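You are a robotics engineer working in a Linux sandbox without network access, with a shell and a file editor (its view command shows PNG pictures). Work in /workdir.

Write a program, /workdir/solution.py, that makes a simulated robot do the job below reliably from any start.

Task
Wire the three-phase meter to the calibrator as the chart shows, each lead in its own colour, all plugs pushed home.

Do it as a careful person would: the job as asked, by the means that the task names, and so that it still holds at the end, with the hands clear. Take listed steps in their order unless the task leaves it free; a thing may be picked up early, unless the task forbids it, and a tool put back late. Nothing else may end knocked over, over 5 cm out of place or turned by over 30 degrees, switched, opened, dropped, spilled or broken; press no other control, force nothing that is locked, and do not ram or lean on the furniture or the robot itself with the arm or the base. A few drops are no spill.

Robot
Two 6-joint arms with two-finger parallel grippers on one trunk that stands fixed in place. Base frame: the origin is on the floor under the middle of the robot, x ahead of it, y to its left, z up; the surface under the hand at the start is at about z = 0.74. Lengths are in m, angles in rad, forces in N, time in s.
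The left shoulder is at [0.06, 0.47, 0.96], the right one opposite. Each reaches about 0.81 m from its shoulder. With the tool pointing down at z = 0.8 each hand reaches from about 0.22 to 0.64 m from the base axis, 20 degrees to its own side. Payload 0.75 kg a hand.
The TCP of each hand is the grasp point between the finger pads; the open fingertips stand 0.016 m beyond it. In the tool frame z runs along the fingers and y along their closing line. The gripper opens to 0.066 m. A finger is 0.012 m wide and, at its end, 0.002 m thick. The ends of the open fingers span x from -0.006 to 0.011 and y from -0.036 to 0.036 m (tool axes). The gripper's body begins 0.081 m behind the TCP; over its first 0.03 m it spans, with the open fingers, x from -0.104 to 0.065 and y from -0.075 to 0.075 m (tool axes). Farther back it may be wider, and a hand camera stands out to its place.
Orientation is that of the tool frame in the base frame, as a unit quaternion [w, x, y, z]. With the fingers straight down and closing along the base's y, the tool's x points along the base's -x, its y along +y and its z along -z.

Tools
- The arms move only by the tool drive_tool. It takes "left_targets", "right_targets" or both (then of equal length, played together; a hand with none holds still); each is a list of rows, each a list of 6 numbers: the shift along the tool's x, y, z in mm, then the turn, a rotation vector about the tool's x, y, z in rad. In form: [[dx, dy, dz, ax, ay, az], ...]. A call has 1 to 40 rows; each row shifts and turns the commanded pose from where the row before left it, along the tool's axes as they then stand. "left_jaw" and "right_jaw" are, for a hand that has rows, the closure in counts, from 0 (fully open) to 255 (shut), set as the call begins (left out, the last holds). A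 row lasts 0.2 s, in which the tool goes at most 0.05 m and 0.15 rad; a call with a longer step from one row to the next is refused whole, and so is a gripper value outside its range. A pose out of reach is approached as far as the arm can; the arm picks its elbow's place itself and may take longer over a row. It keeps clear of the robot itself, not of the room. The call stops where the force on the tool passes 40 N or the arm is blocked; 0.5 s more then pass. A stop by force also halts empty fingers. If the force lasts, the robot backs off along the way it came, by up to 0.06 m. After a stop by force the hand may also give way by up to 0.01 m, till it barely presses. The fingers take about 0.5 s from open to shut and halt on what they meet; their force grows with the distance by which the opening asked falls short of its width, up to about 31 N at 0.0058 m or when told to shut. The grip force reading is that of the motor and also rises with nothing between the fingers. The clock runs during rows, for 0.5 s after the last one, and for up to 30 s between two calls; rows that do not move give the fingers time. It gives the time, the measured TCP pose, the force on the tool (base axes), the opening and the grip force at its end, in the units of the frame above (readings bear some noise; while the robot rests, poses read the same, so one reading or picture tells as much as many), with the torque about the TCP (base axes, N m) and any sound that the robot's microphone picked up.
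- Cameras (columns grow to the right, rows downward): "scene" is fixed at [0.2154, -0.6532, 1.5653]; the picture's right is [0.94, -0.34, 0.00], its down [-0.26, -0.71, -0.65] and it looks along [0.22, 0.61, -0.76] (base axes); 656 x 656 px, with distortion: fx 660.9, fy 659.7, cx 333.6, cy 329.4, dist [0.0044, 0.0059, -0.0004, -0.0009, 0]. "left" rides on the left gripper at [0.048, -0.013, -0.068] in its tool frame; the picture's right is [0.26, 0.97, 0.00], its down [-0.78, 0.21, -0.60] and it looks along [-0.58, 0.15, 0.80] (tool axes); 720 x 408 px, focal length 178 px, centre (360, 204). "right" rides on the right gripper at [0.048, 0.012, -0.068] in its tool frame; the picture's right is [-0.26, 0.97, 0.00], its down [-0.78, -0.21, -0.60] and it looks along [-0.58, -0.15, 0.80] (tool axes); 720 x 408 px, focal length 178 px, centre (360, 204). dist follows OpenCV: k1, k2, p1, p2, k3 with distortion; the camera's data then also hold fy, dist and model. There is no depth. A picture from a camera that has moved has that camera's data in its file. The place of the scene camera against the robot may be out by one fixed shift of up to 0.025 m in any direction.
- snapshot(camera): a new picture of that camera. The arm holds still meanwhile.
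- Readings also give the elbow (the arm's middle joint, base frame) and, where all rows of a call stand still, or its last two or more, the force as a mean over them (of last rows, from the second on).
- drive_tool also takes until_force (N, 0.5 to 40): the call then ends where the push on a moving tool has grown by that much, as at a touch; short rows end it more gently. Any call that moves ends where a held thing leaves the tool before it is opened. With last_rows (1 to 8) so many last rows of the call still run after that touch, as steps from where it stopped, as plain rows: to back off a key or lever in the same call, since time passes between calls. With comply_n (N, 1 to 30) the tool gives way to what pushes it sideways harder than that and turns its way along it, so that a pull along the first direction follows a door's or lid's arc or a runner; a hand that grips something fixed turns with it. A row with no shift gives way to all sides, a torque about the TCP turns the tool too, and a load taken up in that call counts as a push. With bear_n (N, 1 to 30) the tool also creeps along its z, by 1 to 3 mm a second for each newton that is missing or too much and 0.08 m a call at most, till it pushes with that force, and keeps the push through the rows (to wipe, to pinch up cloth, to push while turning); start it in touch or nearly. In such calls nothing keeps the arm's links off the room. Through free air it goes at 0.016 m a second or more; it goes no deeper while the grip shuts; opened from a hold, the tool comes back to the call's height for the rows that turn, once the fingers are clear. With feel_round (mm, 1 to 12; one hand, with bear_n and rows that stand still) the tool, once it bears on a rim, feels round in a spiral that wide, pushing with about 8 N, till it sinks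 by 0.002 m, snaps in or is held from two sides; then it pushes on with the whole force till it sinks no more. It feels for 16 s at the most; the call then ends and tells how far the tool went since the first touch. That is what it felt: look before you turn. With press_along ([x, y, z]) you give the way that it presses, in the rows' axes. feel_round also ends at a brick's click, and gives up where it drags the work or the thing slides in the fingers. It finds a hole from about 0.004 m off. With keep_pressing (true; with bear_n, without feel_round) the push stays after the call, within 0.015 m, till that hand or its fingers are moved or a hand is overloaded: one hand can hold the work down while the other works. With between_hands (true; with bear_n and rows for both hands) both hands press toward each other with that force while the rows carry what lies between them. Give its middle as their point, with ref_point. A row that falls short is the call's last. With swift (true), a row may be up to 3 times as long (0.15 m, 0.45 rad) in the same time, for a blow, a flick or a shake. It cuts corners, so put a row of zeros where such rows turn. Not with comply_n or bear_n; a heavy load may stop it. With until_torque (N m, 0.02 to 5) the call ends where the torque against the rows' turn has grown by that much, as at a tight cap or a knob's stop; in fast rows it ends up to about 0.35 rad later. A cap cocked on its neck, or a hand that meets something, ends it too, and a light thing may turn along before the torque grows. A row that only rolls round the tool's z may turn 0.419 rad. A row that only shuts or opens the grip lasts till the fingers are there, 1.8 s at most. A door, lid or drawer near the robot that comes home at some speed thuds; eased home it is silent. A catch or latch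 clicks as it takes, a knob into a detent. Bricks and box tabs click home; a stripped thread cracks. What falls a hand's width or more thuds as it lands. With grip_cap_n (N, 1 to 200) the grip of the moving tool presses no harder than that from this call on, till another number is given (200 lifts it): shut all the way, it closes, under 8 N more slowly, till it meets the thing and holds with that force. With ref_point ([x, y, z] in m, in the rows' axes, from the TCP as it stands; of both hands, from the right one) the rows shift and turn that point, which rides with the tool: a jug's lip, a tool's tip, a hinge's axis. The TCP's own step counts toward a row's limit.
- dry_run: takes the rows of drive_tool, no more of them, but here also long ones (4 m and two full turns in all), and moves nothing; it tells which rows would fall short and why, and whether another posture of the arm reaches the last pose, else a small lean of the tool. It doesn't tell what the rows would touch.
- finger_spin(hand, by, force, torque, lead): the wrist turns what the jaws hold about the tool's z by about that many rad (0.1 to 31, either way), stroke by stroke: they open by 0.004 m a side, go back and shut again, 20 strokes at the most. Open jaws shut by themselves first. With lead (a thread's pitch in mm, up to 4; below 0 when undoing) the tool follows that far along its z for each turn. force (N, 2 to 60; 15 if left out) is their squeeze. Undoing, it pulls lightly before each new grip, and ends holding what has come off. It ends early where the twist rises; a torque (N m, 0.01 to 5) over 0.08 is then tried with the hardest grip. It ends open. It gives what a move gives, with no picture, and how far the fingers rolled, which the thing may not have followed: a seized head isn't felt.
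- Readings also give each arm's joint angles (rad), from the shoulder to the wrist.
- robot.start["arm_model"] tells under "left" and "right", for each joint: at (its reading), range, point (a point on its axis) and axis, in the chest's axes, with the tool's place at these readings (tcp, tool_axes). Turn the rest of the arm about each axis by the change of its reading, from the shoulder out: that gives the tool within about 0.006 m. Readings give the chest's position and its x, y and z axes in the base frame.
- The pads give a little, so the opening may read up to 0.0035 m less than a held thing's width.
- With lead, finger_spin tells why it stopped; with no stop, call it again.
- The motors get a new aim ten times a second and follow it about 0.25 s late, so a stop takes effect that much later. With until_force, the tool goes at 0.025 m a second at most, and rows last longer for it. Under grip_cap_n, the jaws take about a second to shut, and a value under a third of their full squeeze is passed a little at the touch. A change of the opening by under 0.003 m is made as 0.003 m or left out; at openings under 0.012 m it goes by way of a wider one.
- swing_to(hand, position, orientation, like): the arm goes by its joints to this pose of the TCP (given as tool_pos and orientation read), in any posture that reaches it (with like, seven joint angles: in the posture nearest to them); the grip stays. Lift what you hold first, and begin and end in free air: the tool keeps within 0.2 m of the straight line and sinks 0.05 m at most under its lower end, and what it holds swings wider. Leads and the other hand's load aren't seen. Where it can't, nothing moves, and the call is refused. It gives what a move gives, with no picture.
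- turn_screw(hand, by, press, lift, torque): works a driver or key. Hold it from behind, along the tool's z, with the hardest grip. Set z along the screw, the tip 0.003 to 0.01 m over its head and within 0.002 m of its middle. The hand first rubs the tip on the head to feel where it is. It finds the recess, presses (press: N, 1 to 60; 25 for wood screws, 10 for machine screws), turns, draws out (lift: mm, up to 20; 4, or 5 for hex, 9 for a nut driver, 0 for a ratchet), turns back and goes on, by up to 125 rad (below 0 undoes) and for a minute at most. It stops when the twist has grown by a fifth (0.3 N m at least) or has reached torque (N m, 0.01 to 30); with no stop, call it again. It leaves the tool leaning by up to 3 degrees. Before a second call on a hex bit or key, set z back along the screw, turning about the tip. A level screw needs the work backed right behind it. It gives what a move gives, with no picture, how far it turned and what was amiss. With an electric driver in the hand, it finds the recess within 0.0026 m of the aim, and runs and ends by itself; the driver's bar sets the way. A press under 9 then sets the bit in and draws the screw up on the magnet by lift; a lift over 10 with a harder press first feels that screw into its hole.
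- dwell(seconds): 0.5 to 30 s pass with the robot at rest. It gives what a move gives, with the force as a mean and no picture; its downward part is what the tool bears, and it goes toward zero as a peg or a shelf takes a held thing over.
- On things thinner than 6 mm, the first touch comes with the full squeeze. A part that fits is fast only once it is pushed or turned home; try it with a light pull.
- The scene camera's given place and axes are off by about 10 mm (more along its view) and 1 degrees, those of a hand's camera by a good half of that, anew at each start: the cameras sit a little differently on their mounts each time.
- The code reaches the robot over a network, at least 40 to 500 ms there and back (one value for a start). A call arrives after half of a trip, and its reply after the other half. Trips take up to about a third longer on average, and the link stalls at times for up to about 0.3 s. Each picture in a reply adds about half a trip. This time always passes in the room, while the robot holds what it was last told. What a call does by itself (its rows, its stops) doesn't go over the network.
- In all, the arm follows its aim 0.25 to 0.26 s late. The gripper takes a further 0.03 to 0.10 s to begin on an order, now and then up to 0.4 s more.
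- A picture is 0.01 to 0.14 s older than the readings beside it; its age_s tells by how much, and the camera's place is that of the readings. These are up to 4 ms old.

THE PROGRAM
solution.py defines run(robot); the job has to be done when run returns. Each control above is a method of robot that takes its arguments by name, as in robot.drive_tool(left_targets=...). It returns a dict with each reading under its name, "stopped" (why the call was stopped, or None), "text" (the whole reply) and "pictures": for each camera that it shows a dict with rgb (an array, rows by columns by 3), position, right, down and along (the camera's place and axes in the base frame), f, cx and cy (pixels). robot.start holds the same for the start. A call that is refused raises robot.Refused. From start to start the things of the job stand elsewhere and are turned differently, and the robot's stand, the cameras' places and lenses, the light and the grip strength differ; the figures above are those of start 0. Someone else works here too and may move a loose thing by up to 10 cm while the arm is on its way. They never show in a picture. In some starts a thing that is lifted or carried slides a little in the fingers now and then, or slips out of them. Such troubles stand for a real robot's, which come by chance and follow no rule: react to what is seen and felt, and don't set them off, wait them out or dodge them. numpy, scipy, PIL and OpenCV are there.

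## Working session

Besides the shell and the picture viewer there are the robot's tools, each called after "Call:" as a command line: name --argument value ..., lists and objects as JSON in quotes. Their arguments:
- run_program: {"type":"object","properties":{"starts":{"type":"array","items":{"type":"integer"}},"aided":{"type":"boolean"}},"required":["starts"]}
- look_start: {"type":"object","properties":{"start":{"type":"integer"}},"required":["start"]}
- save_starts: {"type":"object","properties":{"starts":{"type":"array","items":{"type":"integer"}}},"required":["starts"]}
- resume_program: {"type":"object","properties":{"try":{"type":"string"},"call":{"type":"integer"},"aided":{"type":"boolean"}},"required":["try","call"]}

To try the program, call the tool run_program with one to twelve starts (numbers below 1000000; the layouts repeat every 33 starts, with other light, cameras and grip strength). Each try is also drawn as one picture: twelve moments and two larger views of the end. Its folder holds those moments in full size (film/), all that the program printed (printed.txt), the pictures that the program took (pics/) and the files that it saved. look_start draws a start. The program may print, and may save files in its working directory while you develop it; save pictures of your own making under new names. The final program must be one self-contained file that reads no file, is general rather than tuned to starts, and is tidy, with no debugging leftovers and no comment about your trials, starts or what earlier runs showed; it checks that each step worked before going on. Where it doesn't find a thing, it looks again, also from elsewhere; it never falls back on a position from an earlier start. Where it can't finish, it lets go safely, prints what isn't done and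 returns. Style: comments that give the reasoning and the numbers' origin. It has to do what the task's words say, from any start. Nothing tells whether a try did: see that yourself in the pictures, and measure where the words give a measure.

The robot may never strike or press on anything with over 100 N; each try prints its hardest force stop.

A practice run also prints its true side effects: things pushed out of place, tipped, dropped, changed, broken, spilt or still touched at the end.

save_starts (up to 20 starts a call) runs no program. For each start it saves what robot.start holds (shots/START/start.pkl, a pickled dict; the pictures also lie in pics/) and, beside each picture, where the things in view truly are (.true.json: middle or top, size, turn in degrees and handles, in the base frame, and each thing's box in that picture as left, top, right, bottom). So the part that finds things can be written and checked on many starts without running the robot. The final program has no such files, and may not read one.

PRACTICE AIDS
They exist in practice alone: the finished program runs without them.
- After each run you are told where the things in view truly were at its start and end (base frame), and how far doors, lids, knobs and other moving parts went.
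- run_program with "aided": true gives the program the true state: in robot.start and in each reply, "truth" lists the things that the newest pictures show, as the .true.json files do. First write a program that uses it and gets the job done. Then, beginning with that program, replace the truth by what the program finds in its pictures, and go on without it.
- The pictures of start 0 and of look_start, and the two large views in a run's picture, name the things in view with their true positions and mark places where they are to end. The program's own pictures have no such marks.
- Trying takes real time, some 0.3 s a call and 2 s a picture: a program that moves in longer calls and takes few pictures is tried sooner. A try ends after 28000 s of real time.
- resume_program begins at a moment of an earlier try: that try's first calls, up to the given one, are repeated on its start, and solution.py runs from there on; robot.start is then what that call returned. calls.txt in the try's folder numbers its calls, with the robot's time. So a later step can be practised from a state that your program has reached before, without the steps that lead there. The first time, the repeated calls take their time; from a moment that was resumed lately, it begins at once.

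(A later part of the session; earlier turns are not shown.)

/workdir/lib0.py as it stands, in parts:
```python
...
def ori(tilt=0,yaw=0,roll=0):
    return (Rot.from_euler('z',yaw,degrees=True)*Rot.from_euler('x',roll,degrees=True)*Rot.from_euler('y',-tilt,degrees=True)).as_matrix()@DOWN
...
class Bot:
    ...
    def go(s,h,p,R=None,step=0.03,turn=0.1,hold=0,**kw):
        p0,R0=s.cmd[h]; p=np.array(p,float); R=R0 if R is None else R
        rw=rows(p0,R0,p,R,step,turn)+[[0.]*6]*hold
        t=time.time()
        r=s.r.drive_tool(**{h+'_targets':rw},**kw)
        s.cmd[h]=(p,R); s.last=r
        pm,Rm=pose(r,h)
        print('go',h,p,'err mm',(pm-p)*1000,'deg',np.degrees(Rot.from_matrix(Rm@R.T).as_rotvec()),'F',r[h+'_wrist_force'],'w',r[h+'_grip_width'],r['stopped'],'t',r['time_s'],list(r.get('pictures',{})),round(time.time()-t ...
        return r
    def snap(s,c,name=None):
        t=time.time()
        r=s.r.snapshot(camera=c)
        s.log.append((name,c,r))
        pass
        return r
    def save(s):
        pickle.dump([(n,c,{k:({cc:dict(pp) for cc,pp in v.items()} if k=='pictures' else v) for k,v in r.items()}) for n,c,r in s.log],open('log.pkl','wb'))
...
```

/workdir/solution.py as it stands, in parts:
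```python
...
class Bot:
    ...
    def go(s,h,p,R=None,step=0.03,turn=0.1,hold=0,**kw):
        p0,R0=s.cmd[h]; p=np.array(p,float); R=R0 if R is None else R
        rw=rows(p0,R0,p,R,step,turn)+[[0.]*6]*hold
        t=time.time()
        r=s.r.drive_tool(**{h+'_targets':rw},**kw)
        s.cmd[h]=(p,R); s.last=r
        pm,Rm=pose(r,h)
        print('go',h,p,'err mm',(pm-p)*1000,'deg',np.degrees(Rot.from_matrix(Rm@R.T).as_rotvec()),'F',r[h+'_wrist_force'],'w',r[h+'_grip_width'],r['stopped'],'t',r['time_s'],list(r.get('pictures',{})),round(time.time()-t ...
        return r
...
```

```bash
cd /workdir; head -12 runs/007_start0/printed.txt | cut -c1-200
```

```text
go right [ 0.5157 -0.1997  0.7976] err mm [-14.9   6.2  -1.6] deg [-0.0499  1.7585  0.3301] F [-15.3, -6.8, 6.4] w 0.0119 None t 53.6 [] 3.61
   T [([0.508, -0.19, 0.784], -90.0, 89)]
go right [ 0.5207 -0.1997  0.7976] err mm [-18.6   6.7  -2.7] deg [-0.2006  2.1176  0.5344] F [-19.7, -8.2, 8.5] w 0.0119 None t 54.7 [] 2.28
   T [([0.509, -0.19, 0.784], -91.0, 90)]
go right [ 0.5257 -0.1997  0.7976] err mm [-22.9   6.7  -3.7] deg [-0.5372  2.6851  0.472 ] F [-25.2, -11.8, 12.6] w 0.0119 None t 55.9 [] 2.08
   T [([0.509, -0.19, 0.783], -91.0, 92)]
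go right [ 0.5307 -0.1997  0.7976] err mm [-27.4   7.1  -4.2] deg [-0.8928  3.2708  0.5225] F [-31.1, -12.8, 17.0] w 0.0119 None t 57.0 [] 1.9
   T [([0.509, -0.19, 0.783], -91.0, 93)]
go right [ 0.5357 -0.1997  0.7976] err mm [-29.7   7.2  -5.9] deg [-1.1357  3.7423  0.5933] F [-32.3, -14.2, 16.6] w 0.0121 None t 58.1 [] 2.35
   T [([0.509, -0.19, 0.783], -91.0, 93)]
go right [ 0.5407 -0.1997  0.7976] err mm [-33.5   6.7  -6.1] deg [-1.4936  3.971   0.6453] F [-0.4, 0.3, 4.8] w 0.0119 stopped in row 2 (right hand): the force on the tool passed its limit at 40 N (t
['stops so far: 1, the hardest at 40 N', 'stopped in row 2 (right hand): the force on the tool passed its limit at 40 N (the readings are from after the stop); the commanded pose is now the measured o
```

```bash
cd /workdir
cat lib0.py > solution.py; cat >> solution.py <<'E'
def tr(r,name='yellow plug'):
    print('   T',[(t['centre'],t['yaw'],t['tilt']) for t in r.get('truth',[]) if name in t['name']][-1:])
def extra(r):
    x=[l for l in r['text'].split('\n') if not l.startswith(('left','right','chest','time'))]
    if x: print(x)
def run(robot):
    b=Bot(robot); b.cmd=pickle.load(open('/workdir/runs/006_start0/cmd.pkl','rb'))
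    h='right'
    p,R=b.cmd[h]
    def mv(dx,**kw):
        r=b.go(h,p+[dx,0.003,0.0],step=0.005,**kw); extra(r); tr(b.snap(h,str(dx)))
    mv(0.001); mv(-0.009); mv(-0.014);mv(-0.019);
    mv(0.005); mv(-0.009); mv(-0.014);mv(-0.019);
    mv(0.014); mv(-0.009); mv(-0.014);mv(-0.019);mv(-0.023);mv(-0.027);mv(-0.031);mv(-0.035)
    b.save()
E
```

```text
(no output)
```

Call:
resume_program --try "006_start0" --call 72 --aided true

```text
start 0: the program ran to its end; ended at 72 s after 32 calls; force stops 0; side effects: cal yellow lead b is still touched; picture: runs/008_start0/film.png
truly, at the start (base frame, m): red lead middle [0.433, 0.241, 0.751]; red plug middle [0.559, 0.255, 0.754], turned -90.0 degrees; red plug middle [0.559, 0.227, 0.754], turned -90.0 degrees; yellow lead middle [0.434, -0.325, 0.751]; yellow plug middle [0.56, -0.311, 0.754], turned -90.0 degrees; yellow plug middle [0.56, -0.339, 0.754], turned -90.0 degrees; blue lead middle [0.433, 0.297, 0.751]; blue plug middle [0.559, 0.311, 0.754], turned -90.0 degrees; blue plug middle [0.559, 0.283, 0.754], turned -90.0 degrees; black lead middle [0.434, -0.437, 0.751]; black plug middle [0.56, -0.423, 0.754], turned -90.0 degrees; black plug middle [0.56, -0.451, 0.754], turned -90.0 degrees; green lead middle [0.433, 0.185, 0.751]; green plug middle [0.559, 0.199, 0.754], turned -90.0 degrees; green plug middle [0.559, 0.171, 0.754], turned -90.0 degrees; white lead middle [0.434, -0.381, 0.751]
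truly, at the end (base frame, m): red lead middle [0.433, 0.241, 0.751]; red plug middle [0.559, 0.255, 0.754], turned -90.0 degrees; red plug middle [0.559, 0.227, 0.754], turned -90.0 degrees; yellow lead middle [0.405, -0.262, 0.757]; yellow plug middle [0.542, -0.313, 0.754], turned -105.0 degrees; yellow plug middle [0.482, -0.194, 0.781], turned -90.0 degrees; blue lead middle [0.433, 0.297, 0.751]; blue plug middle [0.559, 0.311, 0.754], turned -90.0 degrees; blue plug middle [0.559, 0.283, 0.754], turned -90.0 degrees; black lead middle [0.434, -0.437, 0.751]; black plug middle [0.56, -0.423, 0.754], turned -90.0 degrees; black plug middle [0.56, -0.451, 0.754], turned -90.0 degrees; green lead middle [0.433, 0.185, 0.751]; green plug middle [0.559, 0.199, 0.754], turned -90.0 degrees; green plug middle [0.559, 0.171, 0.754], turned -90.0 degrees; white lead middle [0.434, -0.381, 0.751]
.0, 90)]
go right [ 0.4967 -0.1967  0.7976] err mm [ 2.6  2.7 -2.4] deg [0.5267 0.1354 0.3241] F [4.9, 2.4, 0.9] w 0.0119 None t 55.9 [] 3.06
   T [([0.507, -0.191, 0.784], -90.0, 91)]
go right [ 0.4917 -0.1967  0.7976] err mm [ 0.7  2.4 -2.7] deg [0.5267 0.1354 0.3241] F [1.4, 1.0, 1.0] w 0.0119 None t 57.0 [] 2.89
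   T [([0.5, -0.191, 0.784], -90.0, 91)]
go right [ 0.5157 -0.1967  0.7976] err mm [-14.4   3.6  -1.9] deg [-0.1024  1.8703 -0.029 ] F [-15.4, -7.8, 5.9] w 0.0119 None t 58.7 [] 4.91
   T [([0.508, -0.19, 0.784], -91.0, 89)]
go right [ 0.5017 -0.1967  0.7976] err mm [-0.7  3.2 -3.1] deg [0.191  0.7208 0.2618] F [0.3, 1.9, 2.7] w 0.0119 None t 60.1 [] 3.04
   T [([0.508, -0.19, 0.783], -91.0, 91)]
go right [ 0.4967 -0.1967  0.7976] err mm [ 2.7  2.5 -3.1] deg [0.3944 0.2493 0.4164] F [5.1, 4.4, -1.4] w 0.0119 None t 61.2 [] 2.72
   T [([0.507, -0.19, 0.783], -90.0, 92)]
go right [ 0.4917 -0.1967  0.7976] err mm [ 0.4  2.6 -2.9] deg [0.3034 0.6074 0.2822] F [2.2, 1.8, -0.5] w 0.0119 None t 62.3 [] 2.74
   T [([0.499, -0.19, 0.783], -91.0, 91)]
go right [ 0.5247 -0.1967  0.7976] err mm [-22.    4.4  -3.6] deg [-0.8139  2.9285  0.0726] F [-25.6, -13.3, 12.1] w 0.0119 None t 64.5 [] 5.79
   T [([0.509, -0.19, 0.783], -91.0, 92)]
go right [ 0.5017 -0.1967  0.7976] err mm [ 0.4  2.9 -3.8] deg [0.456  0.6058 0.0766] F [4.8, 3.4, -0.9] w 0.0119 None t 66.2 [] 4.81
   T [([0.509, -0.19, 0.783], -91.0, 93)]
go right [ 0.4967 -0.1967  0.7976] err mm [ 5.1  2.5 -3.7] deg [0.5267 0.1354 0.3241] F [9.7, 5.7, -2.7] w 0.0119 None t 67.3 [] 2.82
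   T [([0.509, -0.19, 0.783], -90.0, 92)]
go right [ 0.4917 -0.1967  0.7976] err mm [ 1.4  2.5 -3.6] deg [0.3028 0.4945 0.2828] F [2.6, 2.4, -0.7] w 0.0119 None t 68.4 [] 3.24
   T [([0.5, -0.191, 0.783], -90.0, 92)]
go right [ 0.4877 -0.1967  0.7976] err mm [ 0.   0.1 -6.6] deg [-0.0137  0.9471  0.1079] F [2.4, 2.4, -0.9] w 0.0119 None t 69.3 [] 2.03
   T [([0.495, -0.193, 0.78], -90.0, 91)]
go right [ 0.4837 -0.1967  0.7976] err mm [ 0.3 -0.3 -6.6] deg [ 0.0062  0.9465 -0.0049] F [2.9, 1.9, -1.8] w 0.0119 None t 70.3 [] 2.37
   T [([0.491, -0.193, 0.78], -90.0, 91)]
go right [ 0.4797 -0.1967  0.7976] err mm [ 0.2 -0.2 -6.1] deg [-0.1066  0.9469 -0.0249] F [3.1, 2.2, -1.3] w 0.0119 None t 71.2 [] 1.63
   T [([0.486, -0.193, 0.78], -90.0, 91)]
go right [ 0.4757 -0.1967  0.7976] err mm [-0.4 -1.1 -5.1] deg [-0.107   0.8339 -0.0243] F [3.2, 1.9, -2.4] w 0.0119 None t 72.1 [] 1.82
   T [([0.482, -0.194, 0.781], -90.0, 91)]
```

```bash
cd /workdir; cat runs/008_start0/printed.txt | sed 's/go right//; s/deg.*F/F/; s/w 0.*//' | paste - - | cut -c1-200
```

```text
 [ 0.5117 -0.1967  0.7976] err mm [-11.6   3.2  -1.3] F [-12.3, -5.0, 4.2] 	   T [([0.507, -0.19, 0.785], -91.0, 89)]
 [ 0.5017 -0.1967  0.7976] err mm [-1.6  2.9 -2.3] F [-1.6, 0.6, 5.0] 	   T [([0.507, -0.19, 0.784], -91.0, 90)]
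 [ 0.4967 -0.1967  0.7976] err mm [ 2.6  2.7 -2.4] F [4.9, 2.4, 0.9] 	   T [([0.507, -0.191, 0.784], -90.0, 91)]
 [ 0.4917 -0.1967  0.7976] err mm [ 0.7  2.4 -2.7] F [1.4, 1.0, 1.0] 	   T [([0.5, -0.191, 0.784], -90.0, 91)]
 [ 0.5157 -0.1967  0.7976] err mm [-14.4   3.6  -1.9] F [-15.4, -7.8, 5.9] 	   T [([0.508, -0.19, 0.784], -91.0, 89)]
 [ 0.5017 -0.1967  0.7976] err mm [-0.7  3.2 -3.1] F [0.3, 1.9, 2.7] 	   T [([0.508, -0.19, 0.783], -91.0, 91)]
 [ 0.4967 -0.1967  0.7976] err mm [ 2.7  2.5 -3.1] F [5.1, 4.4, -1.4] 	   T [([0.507, -0.19, 0.783], -90.0, 92)]
 [ 0.4917 -0.1967  0.7976] err mm [ 0.4  2.6 -2.9] F [2.2, 1.8, -0.5] 	   T [([0.499, -0.19, 0.783], -91.0, 91)]
 [ 0.5247 -0.1967  0.7976] err mm [-22.    4.4  -3.6] F [-25.6, -13.3, 12.1] 	   T [([0.509, -0.19, 0.783], -91.0, 92)]
 [ 0.5017 -0.1967  0.7976] err mm [ 0.4  2.9 -3.8] F [4.8, 3.4, -0.9] 	   T [([0.509, -0.19, 0.783], -91.0, 93)]
 [ 0.4967 -0.1967  0.7976] err mm [ 5.1  2.5 -3.7] F [9.7, 5.7, -2.7] 	   T [([0.509, -0.19, 0.783], -90.0, 92)]
 [ 0.4917 -0.1967  0.7976] err mm [ 1.4  2.5 -3.6] F [2.6, 2.4, -0.7] 	   T [([0.5, -0.191, 0.783], -90.0, 92)]
 [ 0.4877 -0.1967  0.7976] err mm [ 0.   0.1 -6.6] F [2.4, 2.4, -0.9] 	   T [([0.495, -0.193, 0.78], -90.0, 91)]
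 [ 0.4837 -0.1967  0.7976] err mm [ 0.3 -0.3 -6.6] F [2.9, 1.9, -1.8] 	   T [([0.491, -0.193, 0.78], -90.0, 91)]
 [ 0.4797 -0.1967  0.7976] err mm [ 0.2 -0.2 -6.1] F [3.1, 2.2, -1.3] 	   T [([0.486, -0.193, 0.78], -90.0, 91)]
 [ 0.4757 -0.1967  0.7976] err mm [-0.4 -1.1 -5.1] F [3.2, 1.9, -2.4] 	   T [([0.482, -0.194, 0.781], -90.0, 91)]
```

```bash
cd /workdir
cat lib0.py > solution.py; cat >> solution.py <<'E'
def run(robot):
    b=Bot(robot)
    import builtins; pr=print
    sh=[t['centre'][1] for t in robot.start['truth'] if t['name']=='black lead' or t['name']=='blue lead'][0]
    sh=sh-0.297 if sh>0 else sh+0.437
    b.log.append(('start',None,robot.start))
    for h,s in (('right',-1),('left',1)):
        b.go(h,[0.33,0.33*s,1.02],ori(10))
    for h,s in (('right',-1),('left',1)):
        def v(name,p,R,jaw=None):
            kw={} if jaw is None else {h+'_jaw':jaw}
            b.go(h,p,R,step=0.04,turn=0.13,**kw); b.snap(h,name)
        v('look0',[0.40,0.10*s,0.95],ori(45),0)
        v('look1',[0.40,0.10*s,0.88],ori(30))
        v('look2',[0.42,0.0,0.86],ori(45))
        v('look3',[0.48,0.12*s,0.95],ori(15))
        v('f100',[0.40,0.12*s,0.88],ori(0),100)
        v('f255',[0.40,0.12*s,0.88],ori(0),255)
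        ys=[-0.255,-0.16,-0.095,-0.048,0.016,0.112]
        ys=[y+sh for y in ys if (y+sh)*s>-0.012]
        for y in (ys if s<0 else ys[::-1]):
            v('far',[0.455,y,0.80],ori(20,roll=0 if abs(y)>0.03 else -8*s),205)
            v('near',[0.485,y,0.797],ori(20,roll=0 if abs(y)>0.03 else -8*s))
        v('xfer',[0.36,0.0,0.80],ori(20,yaw=60),150)
        v('xfer',[0.36,0.0,0.80],ori(20,yaw=-60),150)
        b.go(h,[0.40,0.15*s,0.92],ori(10))
        yl=(-0.381 if s<0 else 0.241)+sh
        v('leads0',[0.48,yl,0.92],ori(10),0)
        v('leads1',[0.56,yl,0.86],ori(10),0)
        for y in ((-0.367,-0.423) if s<0 else (0.227,0.283)):
            v('pre',[0.55,y+sh,0.81],ori(20),150)
            v('pre2',[0.552,y+sh,0.788],ori(20),150)
            b.go(h,[0.55,y+sh,0.81])
        b.go(h,[0.45,yl,0.93],ori(10))
        b.go(h,[0.33,0.33*s,1.02],ori(10),**{h+'_jaw':0})
    b.save()
E
sed -i "s/^        print('go'/        if r['stopped'] or np.linalg.norm(pm-p)>0.015: print('go'/" solution.py
```

```text
(no output)
```

Call:
run_program --starts '[1,3,5,7,13,20]' --aided true

```text
start 1: the program ran to its end; ended at 102 s after 96 calls; force stops 0; side effects: none; picture: runs/009_start1/film.png
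truly, at the start (base frame, m): red lead middle [0.434, 0.291, 0.751]; red plug middle [0.559, 0.305, 0.754], turned -90.0 degrees; red plug middle [0.559, 0.277, 0.754], turned -90.0 degrees; yellow lead middle [0.434, -0.275, 0.751]; yellow plug middle [0.559, -0.261, 0.754], turned -90.0 degrees; yellow plug middle [0.559, -0.289, 0.754], turned -90.0 degrees; blue lead middle [0.434, 0.347, 0.751]; blue plug middle [0.559, 0.361, 0.754], turned -90.0 degrees; blue plug middle [0.559, 0.333, 0.754], turned -90.0 degrees; black lead middle [0.434, -0.387, 0.751]; black plug middle [0.559, -0.373, 0.754], turned -90.0 degrees; black plug middle [0.559, -0.401, 0.754], turned -90.0 degrees; green lead middle [0.434, 0.235, 0.751]; green plug middle [0.559, 0.249, 0.754], turned -90.0 degrees; green plug middle [0.559, 0.221, 0.754], turned -90.0 degrees; white lead middle [0.434, -0.331, 0.751]
truly, at the end (base frame, m): red lead middle [0.434, 0.291, 0.751]; red plug middle [0.559, 0.305, 0.754], turned -90.0 degrees; red plug middle [0.559, 0.277, 0.754], turned -90.0 degrees; yellow lead middle [0.434, -0.275, 0.751]; yellow plug middle [0.559, -0.261, 0.754], turned -90.0 degrees; yellow plug middle [0.559, -0.289, 0.754], turned -90.0 degrees; blue lead middle [0.434, 0.347, 0.751]; blue plug middle [0.559, 0.361, 0.754], turned -90.0 degrees; blue plug middle [0.559, 0.333, 0.754], turned -90.0 degrees; black lead middle [0.434, -0.387, 0.751]; black plug middle [0.559, -0.373, 0.754], turned -90.0 degrees; black plug middle [0.559, -0.401, 0.754], turned -90.0 degrees; green lead middle [0.434, 0.235, 0.751]; green plug middle [0.559, 0.249, 0.754], turned -90.0 degrees; green plug middle [0.559, 0.221, 0.754], turned -90.0 degrees; white lead middle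 [0.434, -0.331, 0.751]
go left [0.48 0.12 0.95] err mm [  1.    1.7 -15.2] deg [1.0079 0.8637 0.2483] F [0.2, 0.0, -1.1] w 0.066 None t 62.3 [] 1.93

start 3: the program ran to its end; ended at 97 s after 92 calls; force stops 0; side effects: none; picture: runs/009_start3/film.png
truly, at the start (base frame, m): red lead middle [0.434, 0.191, 0.751]; red plug middle [0.559, 0.205, 0.754], turned -90.0 degrees; red plug middle [0.559, 0.177, 0.754], turned -90.0 degrees; yellow lead middle [0.434, -0.375, 0.751]; yellow plug middle [0.559, -0.361, 0.754], turned -90.0 degrees; yellow plug middle [0.559, -0.389, 0.754], turned -90.0 degrees; blue lead middle [0.434, 0.247, 0.751]; blue plug middle [0.559, 0.261, 0.754], turned -90.0 degrees; blue plug middle [0.559, 0.233, 0.754], turned -90.0 degrees; black lead middle [0.434, -0.487, 0.751]; black plug middle [0.559, -0.473, 0.754], turned -90.0 degrees; black plug middle [0.559, -0.501, 0.754], turned -90.0 degrees; green lead middle [0.434, 0.135, 0.751]; green plug middle [0.559, 0.149, 0.754], turned -90.0 degrees; green plug middle [0.559, 0.121, 0.754], turned -90.0 degrees; white lead middle [0.434, -0.431, 0.751]
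truly, at the end (base frame, m): red lead middle [0.434, 0.191, 0.751]; red plug middle [0.559, 0.205, 0.754], turned -90.0 degrees; red plug middle [0.559, 0.177, 0.754], turned -90.0 degrees; yellow lead middle [0.434, -0.375, 0.751]; yellow plug middle [0.559, -0.361, 0.754], turned -90.0 degrees; yellow plug middle [0.559, -0.389, 0.754], turned -90.0 degrees; blue lead middle [0.434, 0.247, 0.751]; blue plug middle [0.559, 0.261, 0.754], turned -90.0 degrees; blue plug middle [0.559, 0.233, 0.754], turned -90.0 degrees; black lead middle [0.434, -0.487, 0.751]; black plug middle [0.559, -0.473, 0.754], turned -90.0 degrees; black plug middle [0.559, -0.501, 0.754], turned -90.0 degrees; green lead middle [0.434, 0.135, 0.751]; green plug middle [0.559, 0.149, 0.754], turned -90.0 degrees; green plug middle [0.559, 0.121, 0.754], turned -90.0 degrees; white lead middle [0.434, -0.431, 0.751]

start 5: the program ran to its end; ended at 94 s after 96 calls; force stops 0; side effects: none; picture: runs/009_start5/film.png
truly, at the start (base frame, m): red lead middle [0.433, 0.341, 0.751]; red plug middle [0.559, 0.355, 0.754], turned -90.0 degrees; red plug middle [0.559, 0.327, 0.754], turned -90.0 degrees; yellow lead middle [0.434, -0.225, 0.751]; yellow plug middle [0.56, -0.211, 0.754], turned -90.0 degrees; yellow plug middle [0.56, -0.239, 0.754], turned -90.0 degrees; blue lead middle [0.433, 0.397, 0.751]; blue plug middle [0.559, 0.411, 0.754], turned -90.0 degrees; blue plug middle [0.559, 0.383, 0.754], turned -90.0 degrees; black lead middle [0.434, -0.337, 0.751]; black plug middle [0.56, -0.323, 0.754], turned -90.0 degrees; black plug middle [0.56, -0.351, 0.754], turned -90.0 degrees; green lead middle [0.433, 0.285, 0.751]; green plug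 middle [0.559, 0.299, 0.754], turned -90.0 degrees; green plug middle [0.559, 0.271, 0.754], turned -90.0 degrees; white lead middle [0.434, -0.281, 0.751]
truly, at the end (base frame, m): red lead middle [0.433, 0.341, 0.751]; red plug middle [0.559, 0.355, 0.754], turned -90.0 degrees; red plug middle [0.559, 0.327, 0.754], turned -90.0 degrees; yellow lead middle [0.434, -0.225, 0.751]; yellow plug middle [0.56, -0.211, 0.754], turned -90.0 degrees; yellow plug middle [0.56, -0.239, 0.754], turned -90.0 degrees; blue lead middle [0.433, 0.397, 0.751]; blue plug middle [0.559, 0.411, 0.754], turned -90.0 degrees; blue plug middle [0.559, 0.383, 0.754], turned -90.0 degrees; black lead middle [0.434, -0.337, 0.751]; black plug middle [0.56, -0.323, 0.754], turned -90.0 degrees; black plug middle [0.56, -0.351, 0.754], turned -90.0 degrees; green lead middle [0.433, 0.285, 0.751]; green plug middle [0.559, 0.299, 0.754], turned -90.0 degrees; green plug middle [0.559, 0.271, 0.754], turned -90.0 degrees; white lead middle [0.434, -0.281, 0.751]

start 7: the program ran to its end; ended at 86 s after 92 calls; force stops 0; side effects: none; picture: runs/009_start7/film.png
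truly, at the start (base frame, m): red lead middle [0.434, 0.241, 0.751]; red plug middle [0.559, 0.255, 0.754], turned -90.0 degrees; red plug middle [0.559, 0.227, 0.754], turned -90.0 degrees; yellow lead middle [0.434, -0.325, 0.751]; yellow plug middle [0.559, -0.311, 0.754], turned -90.0 degrees; yellow plug middle [0.559, -0.339, 0.754], turned -90.0 degrees; blue lead middle [0.434, 0.297, 0.751]; blue plug middle [0.559, 0.311, 0.754], turned -90.0 degrees; blue plug middle [0.559, 0.283, 0.754], turned -90.0 degrees; black lead middle [0.434, -0.437, 0.751]; black plug middle [0.559, -0.423, 0.754], turned -90.0 degrees; black plug middle [0.559, -0.451, 0.754], turned -90.0 degrees; green lead middle [0.434, 0.185, 0.751]; green plug middle [0.559, 0.199, 0.754], turned -90.0 degrees; green plug middle [0.559, 0.171, 0.754], turned -90.0 degrees; white lead middle [0.434, -0.381, 0.751]
truly, at the end (base frame, m): red lead middle [0.434, 0.241, 0.751]; red plug middle [0.559, 0.255, 0.754], turned -90.0 degrees; red plug middle [0.559, 0.227, 0.754], turned -90.0 degrees; yellow lead middle [0.434, -0.325, 0.751]; yellow plug middle [0.559, -0.311, 0.754], turned -90.0 degrees; yellow plug middle [0.559, -0.339, 0.754], turned -90.0 degrees; blue lead middle [0.434, 0.297, 0.751]; blue plug middle [0.559, 0.311, 0.754], turned -90.0 degrees; blue plug middle [0.559, 0.283, 0.754], turned -90.0 degrees; black lead middle [0.434, -0.437, 0.751]; black plug middle [0.559, -0.423, 0.754], turned -90.0 degrees; black plug middle [0.559, -0.451, 0.754], turned -90.0 degrees; green lead middle [0.434, 0.185, 0.751]; green plug middle [0.559, 0.199, 0.754], turned -90.0 degrees; green plug middle [0.559, 0.171, 0.754], turned -90.0 degrees; white lead middle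 [0.434, -0.381, 0.751]

start 13: the program ran to its end; ended at 83 s after 92 calls; force stops 0; side effects: none; picture: runs/009_start13/film.png
truly, at the start (base frame, m): red lead middle [0.434, 0.191, 0.751]; red plug middle [0.559, 0.205, 0.754], turned -90.0 degrees; red plug middle [0.559, 0.177, 0.754], turned -90.0 degrees; yellow lead middle [0.434, -0.375, 0.751]; yellow plug middle [0.559, -0.361, 0.754], turned -90.0 degrees; yellow plug middle [0.559, -0.389, 0.754], turned -90.0 degrees; blue lead middle [0.434, 0.247, 0.751]; blue plug middle [0.559, 0.261, 0.754], turned -90.0 degrees; blue plug middle [0.559, 0.233, 0.754], turned -90.0 degrees; black lead middle [0.434, -0.487, 0.751]; black plug middle [0.559, -0.473, 0.754], turned -90.0 degrees; black plug middle [0.559, -0.501, 0.754], turned -90.0 degrees; green lead middle [0.434, 0.135, 0.751]; green plug middle [0.559, 0.149, 0.754], turned -90.0 degrees; green plug middle [0.559, 0.121, 0.754], turned -90.0 degrees; white lead middle [0.434, -0.431, 0.751]
truly, at the end (base frame, m): red lead middle [0.434, 0.191, 0.751]; red plug middle [0.559, 0.205, 0.754], turned -90.0 degrees; red plug middle [0.559, 0.177, 0.754], turned -90.0 degrees; yellow lead middle [0.434, -0.375, 0.751]; yellow plug middle [0.559, -0.361, 0.754], turned -90.0 degrees; yellow plug middle [0.559, -0.389, 0.754], turned -90.0 degrees; blue lead middle [0.434, 0.247, 0.751]; blue plug middle [0.559, 0.261, 0.754], turned -90.0 degrees; blue plug middle [0.559, 0.233, 0.754], turned -90.0 degrees; black lead middle [0.434, -0.487, 0.751]; black plug middle [0.559, -0.473, 0.754], turned -90.0 degrees; black plug middle [0.559, -0.501, 0.754], turned -90.0 degrees; green lead middle [0.434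, 0.135, 0.751]; green plug middle [0.559, 0.149, 0.754], turned -90.0 degrees; green plug middle [0.559, 0.121, 0.754], turned -90.0 degrees; white lead middle [0.434, -0.431, 0.751]
go right [ 0.48 -0.12  0.95] err mm [ -0.3  -1.9 -15.6] deg [-0.8935  0.9915 -0.2332] F [-0.5, 0.0, -1.0] w 0.066 None t 10.5 [] 1.36

start 20: the program ran to its end; ended at 81 s after 92 calls; force stops 0; side effects: none; picture: runs/009_start20/film.png
truly, at the start (base frame, m): red lead middle [0.434, 0.241, 0.751]; red plug middle [0.559, 0.255, 0.754], turned -90.0 degrees; red plug middle [0.559, 0.227, 0.754], turned -90.0 degrees; yellow lead middle [0.434, -0.325, 0.751]; yellow plug middle [0.559, -0.311, 0.754], turned -90.0 degrees; yellow plug middle [0.559, -0.339, 0.754], turned -90.0 degrees; blue lead middle [0.434, 0.297, 0.751]; blue plug middle [0.559, 0.311, 0.754], turned -90.0 degrees; blue plug middle [0.559, 0.283, 0.754], turned -90.0 degrees; black lead middle [0.434, -0.437, 0.751]; black plug middle [0.559, -0.423, 0.754], turned -90.0 degrees; black plug middle [0.559, -0.451, 0.754], turned -90.0 degrees; green lead middle [0.434, 0.185, 0.751]; green plug middle [0.559, 0.199, 0.754], turned -90.0 degrees; green plug middle [0.559, 0.171, 0.754], turned -90.0 degrees; white lead middle [0.434, -0.381, 0.751]
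truly, at the end (base frame, m): red lead middle [0.434, 0.241, 0.751]; red plug middle [0.559, 0.255, 0.754], turned -90.0 degrees; red plug middle [0.559, 0.227, 0.754], turned -90.0 degrees; yellow lead middle [0.434, -0.325, 0.751]; yellow plug middle [0.559, -0.311, 0.754], turned -90.0 degrees; yellow plug middle [0.559, -0.339, 0.754], turned -90.0 degrees; blue lead middle [0.434, 0.297, 0.751]; blue plug middle [0.559, 0.311, 0.754], turned -90.0 degrees; blue plug middle [0.559, 0.283, 0.754], turned -90.0 degrees; black lead middle [0.434, -0.437, 0.751]; black plug middle [0.559, -0.423, 0.754], turned -90.0 degrees; black plug middle [0.559, -0.451, 0.754], turned -90.0 degrees; green lead middle [0.434, 0.185, 0.751]; green plug middle [0.559, 0.199, 0.754], turned -90.0 degrees; green plug middle [0.559, 0.171, 0.754], turned -90.0 degrees; white lead middle [0.434, -0.381, 0.751]
```

```bash
cd /workdir && ls -l --time-style=full-iso runs/009_start*/{solution.py,printed.txt} | awk '{print $7,$9}' | cut -c1-8,19-; cat > data.py <<'E'
import pickle, numpy as np, cv2
np.set_printoptions(precision=4,suppress=True,linewidth=200)
SHIFT={}
for i,s in enumerate([0,.05,-.05,-.05,.05,.1,-.05,0,.05,.1,-.05,0,.1,-.05,0,-.05,0,-.05,0,-.05,0,-.05,0,-.05,0,0,0,0,0,0,0,0,0]): SHIFT[i]=s
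def load(run):
    L=pickle.load(open(f'/workdir/runs/{run}/log.pkl','rb')); return L
def campose(p): return np.array(p['position']),np.array([p['right'],p['down'],p['along']]).T
def proj(p,P):
    c,R=campose(p); q=(np.asarray(P)-c)@R
    return np.stack([p['cx']+p['f']*q[...,0]/q[...,2],p['cy']+p['f']*q[...,1]/q[...,2]],-1)-0.5
def mont(ims,cols,out):
    ims=list(ims)
    while len(ims)%cols: ims.append(ims[0]*0)
    cv2.imwrite(out,np.vstack([np.hstack(ims[k:k+cols]) for k in range(0,len(ims),cols)])[...,::-1])
E
cat > tmp/ov.py <<'E'
import sys; sys.path.insert(0,'/workdir')
from data import *
ims=[]
for st in (1,3,5,7,13,20):
    L=load(f'009_start{st}'); sh=SHIFT[st]
    ys=np.r_[0.112-0.032*np.arange(6),-0.095-0.032*np.arange(6)]+sh
    S=np.c_[np.full(12,0.524),ys,np.full(12,0.784)]
    for h in ('right','left'):
        for nm in ('look1','near'):
            n,c,r=[x for x in L if x[0]==nm and x[1]==h][1 if nm=='near' else 0]
            p=r['pictures'][c]; im=p['rgb'].copy()
            for u in proj(p,S): cv2.drawMarker(im,tuple(int(round(v)) for v in u),(255,0,255),0,5,1)
            im=im[::-1,::-1][110:330,170:550].copy(); cv2.putText(im,f'{st} {h} {nm}',(3,14),0,0.5,(0,255,255),1); ims.append(im)
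mont(ims,4,'tmp/a.png')
E
python3 tmp/ov.py
```

```text
07:42:15 runs/009_start1/printed.txt
07:40:34 runs/009_start1/solution.py
07:41:28 runs/009_start13/printed.txt
07:41:12 runs/009_start13/solution.py
07:40:33 runs/009_start20/printed.txt
07:40:33 runs/009_start20/solution.py
07:40:35 runs/009_start3/printed.txt
07:40:34 runs/009_start3/solution.py
07:41:15 runs/009_start5/printed.txt
07:41:14 runs/009_start5/solution.py
07:40:36 runs/009_start7/printed.txt
07:40:36 runs/009_start7/solution.pyTraceback (most recent call last):
  File "/workdir/tmp/ov.py", line 10, in <module>
    n,c,r=[x for x in L if x[0]==nm and x[1]==h][1 if nm=='near' else 0]
          ~~~~~~~~~~~~~~~~~~~~~~~~~~~~~~~~~~~~~~^^^^^^^^^^^^^^^^^^^^^^^^
IndexError: list index out of range
```

View /workdir/tmp/a.png

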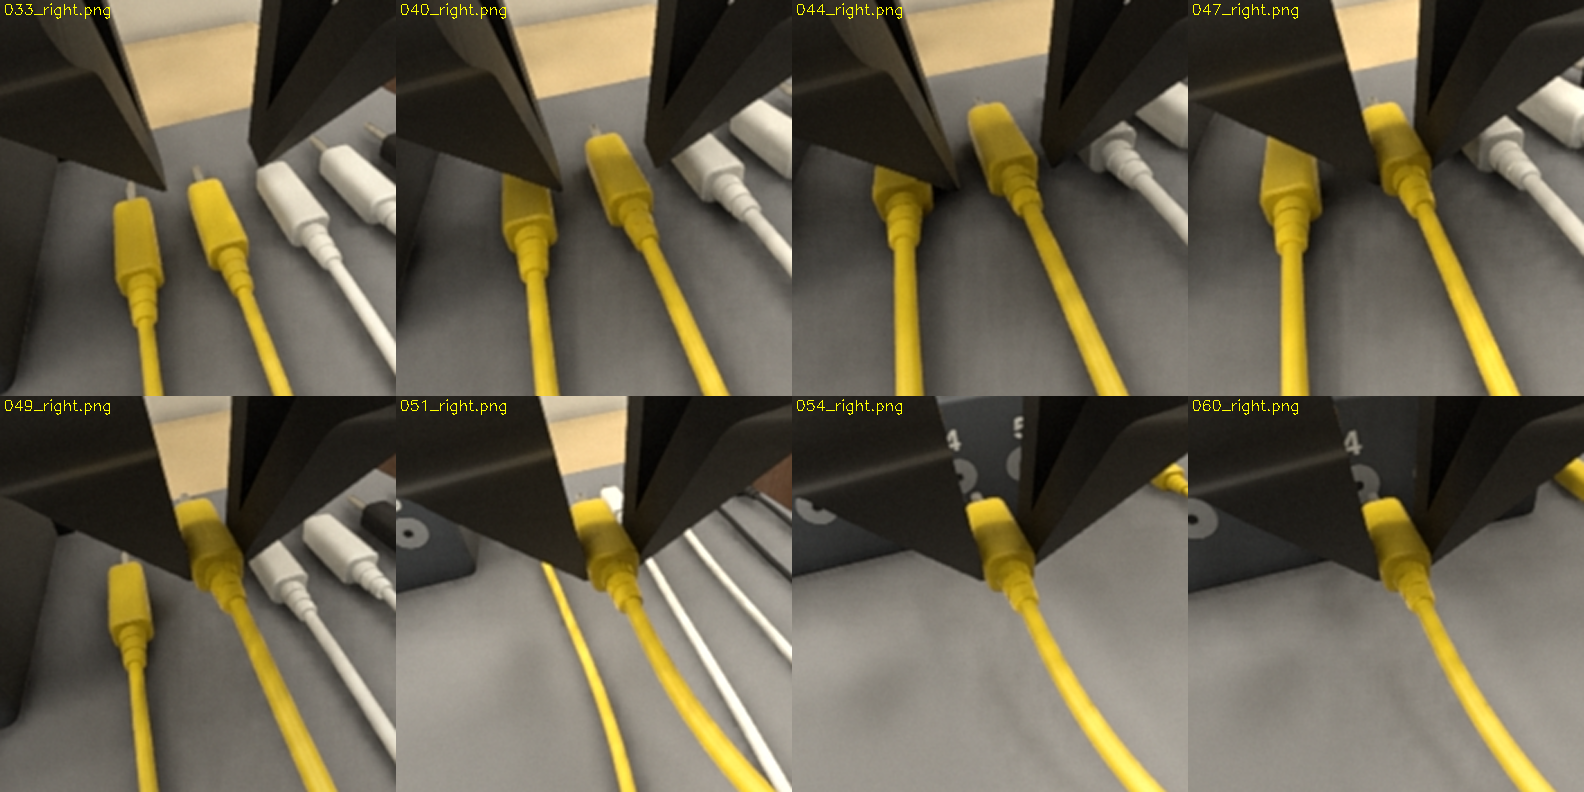

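```bash
cd /workdir && sed -i "s/\[1 if nm=='near' else 0\]/[-1]/" tmp/ov.py && python3 tmp/ov.py && echo ok
```

```text
ok
```

View /workdir/tmp/a.png

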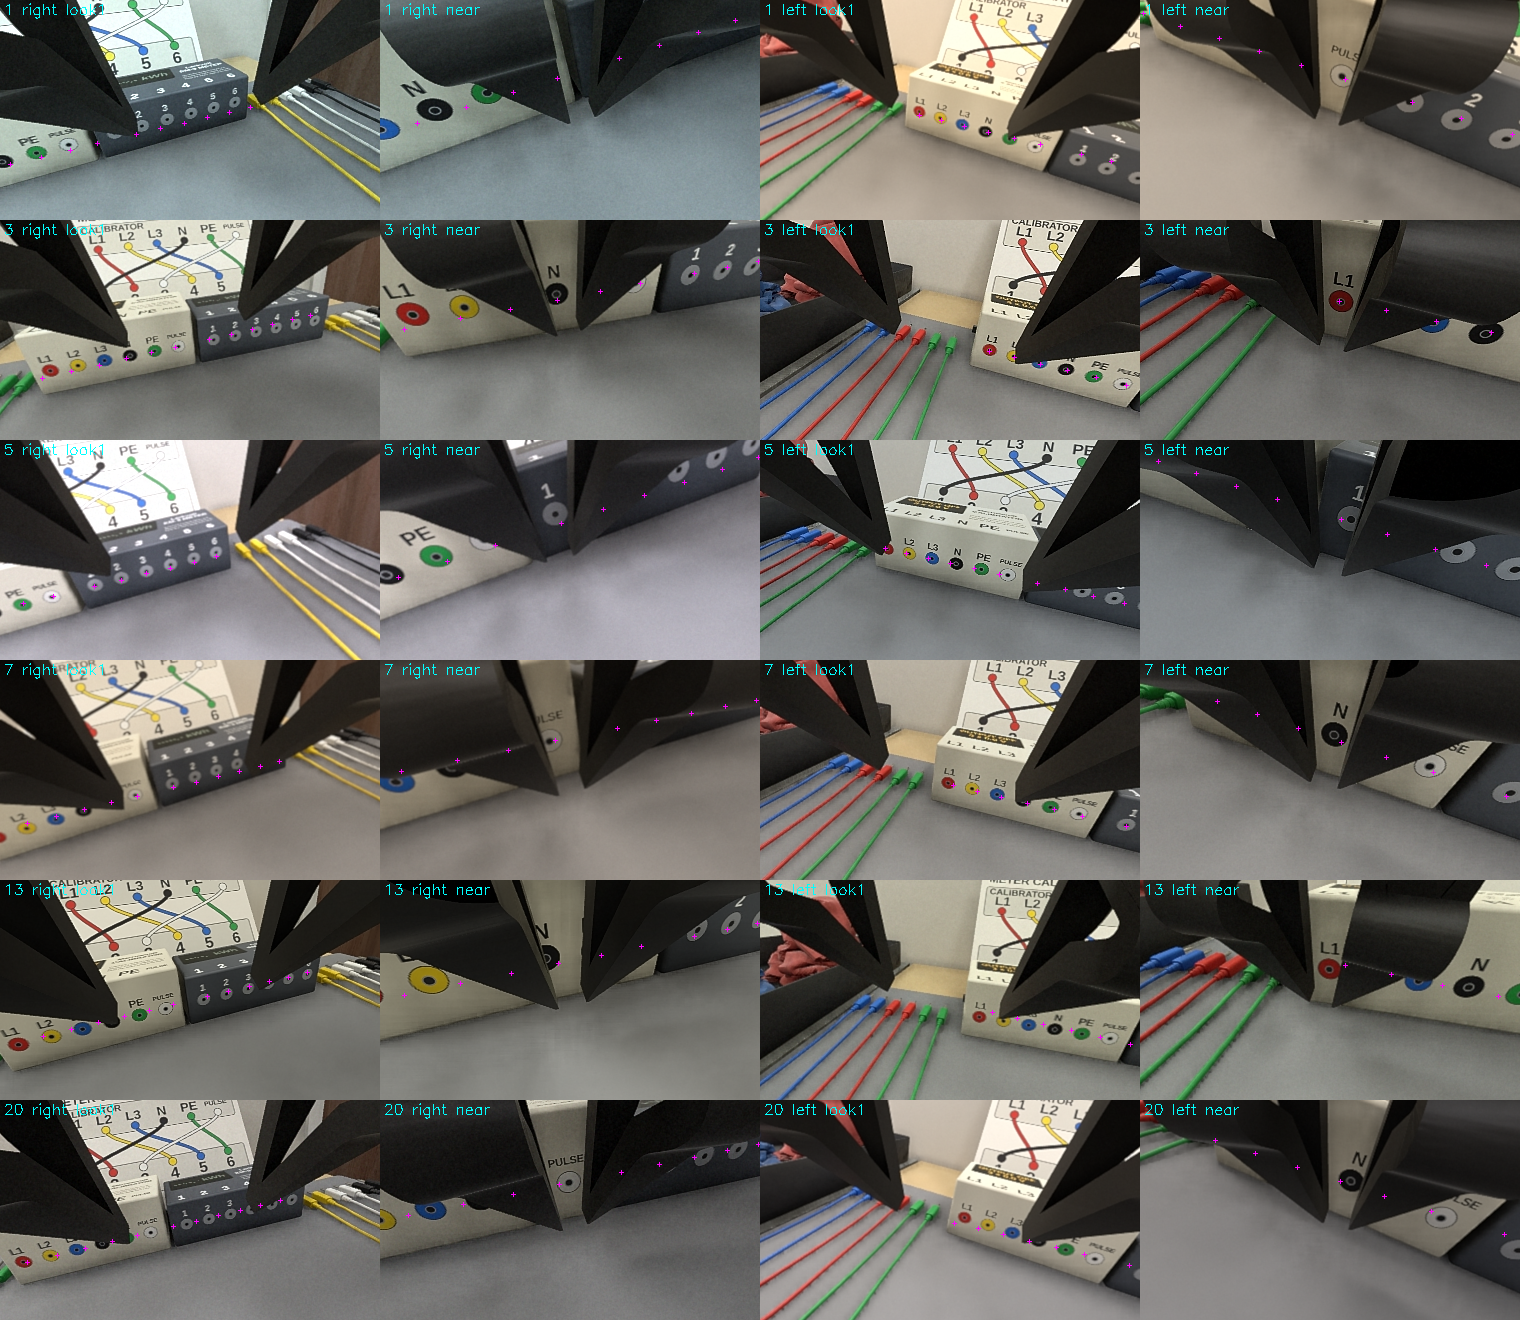

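```bash
cd /workdir
cat > tmp/f.py <<'E'
import sys; sys.path.insert(0,'/workdir')
from data import *
L=load('004_start0'); ims=[]
for n,c,r in L:
    if n in('jl0','jl180','jr0','jr180'):
        im=r['pictures'][c]['rgb'][::-1,::-1]
        im=(255*(im/255.)**0.55).astype('u1')[:280]
        im=np.ascontiguousarray(im)
        for x in range(0,720,50): cv2.line(im,(x,274),(x,280),(255,0,0)); cv2.putText(im,str(x),(x-10,270),0,0.3,(255,0,0))
        for y in range(0,280,50): cv2.line(im,(0,y),(6,y),(255,0,0)); cv2.putText(im,str(y),(8,y+3),0,0.3,(255,0,0))
        ims.append(im); print(n,r[c+'_grip_width'])
mont(ims,2,'tmp/a.png')
E
python3 tmp/f.py
```

```text
Traceback (most recent call last):
  File "/workdir/tmp/f.py", line 11, in <module>
    ims.append(im); print(n,r[c+'_grip_width'])
                            ~^^^^^^^^^^^^^^^^^
KeyError: 'left_grip_width'
```

View /workdir/tmp/a.png

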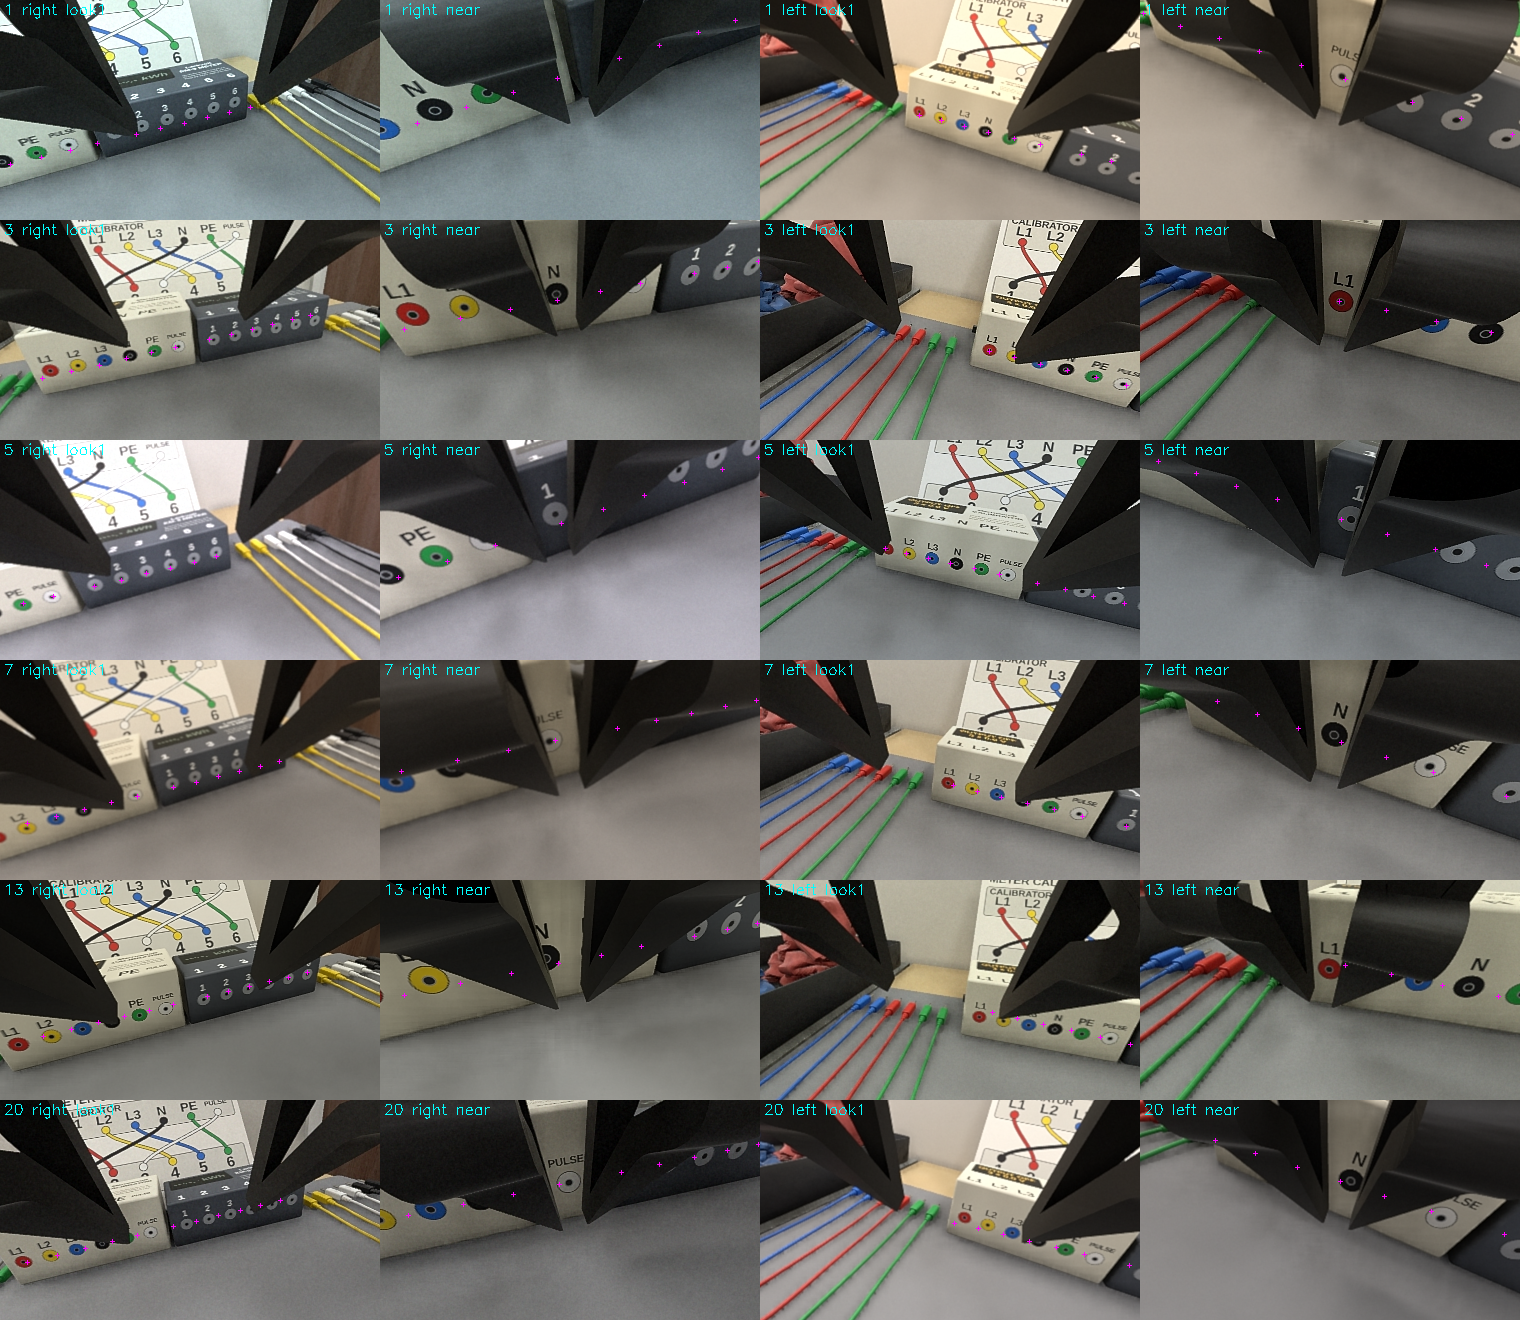

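```bash
cd /workdir; rm tmp/a.png; sed -i "s/print(n,r\[c+'_grip_width'\])/print(n,list(r),r['text'][:100])/" tmp/f.py && python3 tmp/f.py; grep -o "w 0.0[0-9]*" runs/004_start0/printed.txt | head -14 | tr '\n' ' '
```

```text
jl0 ['stopped', 'text', 'taken', 'truth', 'pictures'] taken
jl180 ['stopped', 'text', 'taken', 'truth', 'pictures'] taken
jr0 ['stopped', 'text', 'taken', 'truth', 'pictures'] taken
jr180 ['stopped', 'text', 'taken', 'truth', 'pictures'] taken
w 0.0661 w 0.0661 w 0.04 w 0.0191 w 0.013 w 0.0 w 0.0661 w 0.0661 w 0.04 w 0.0191 w 0.013 w 0.0 w 0.027 w 0.027 
```

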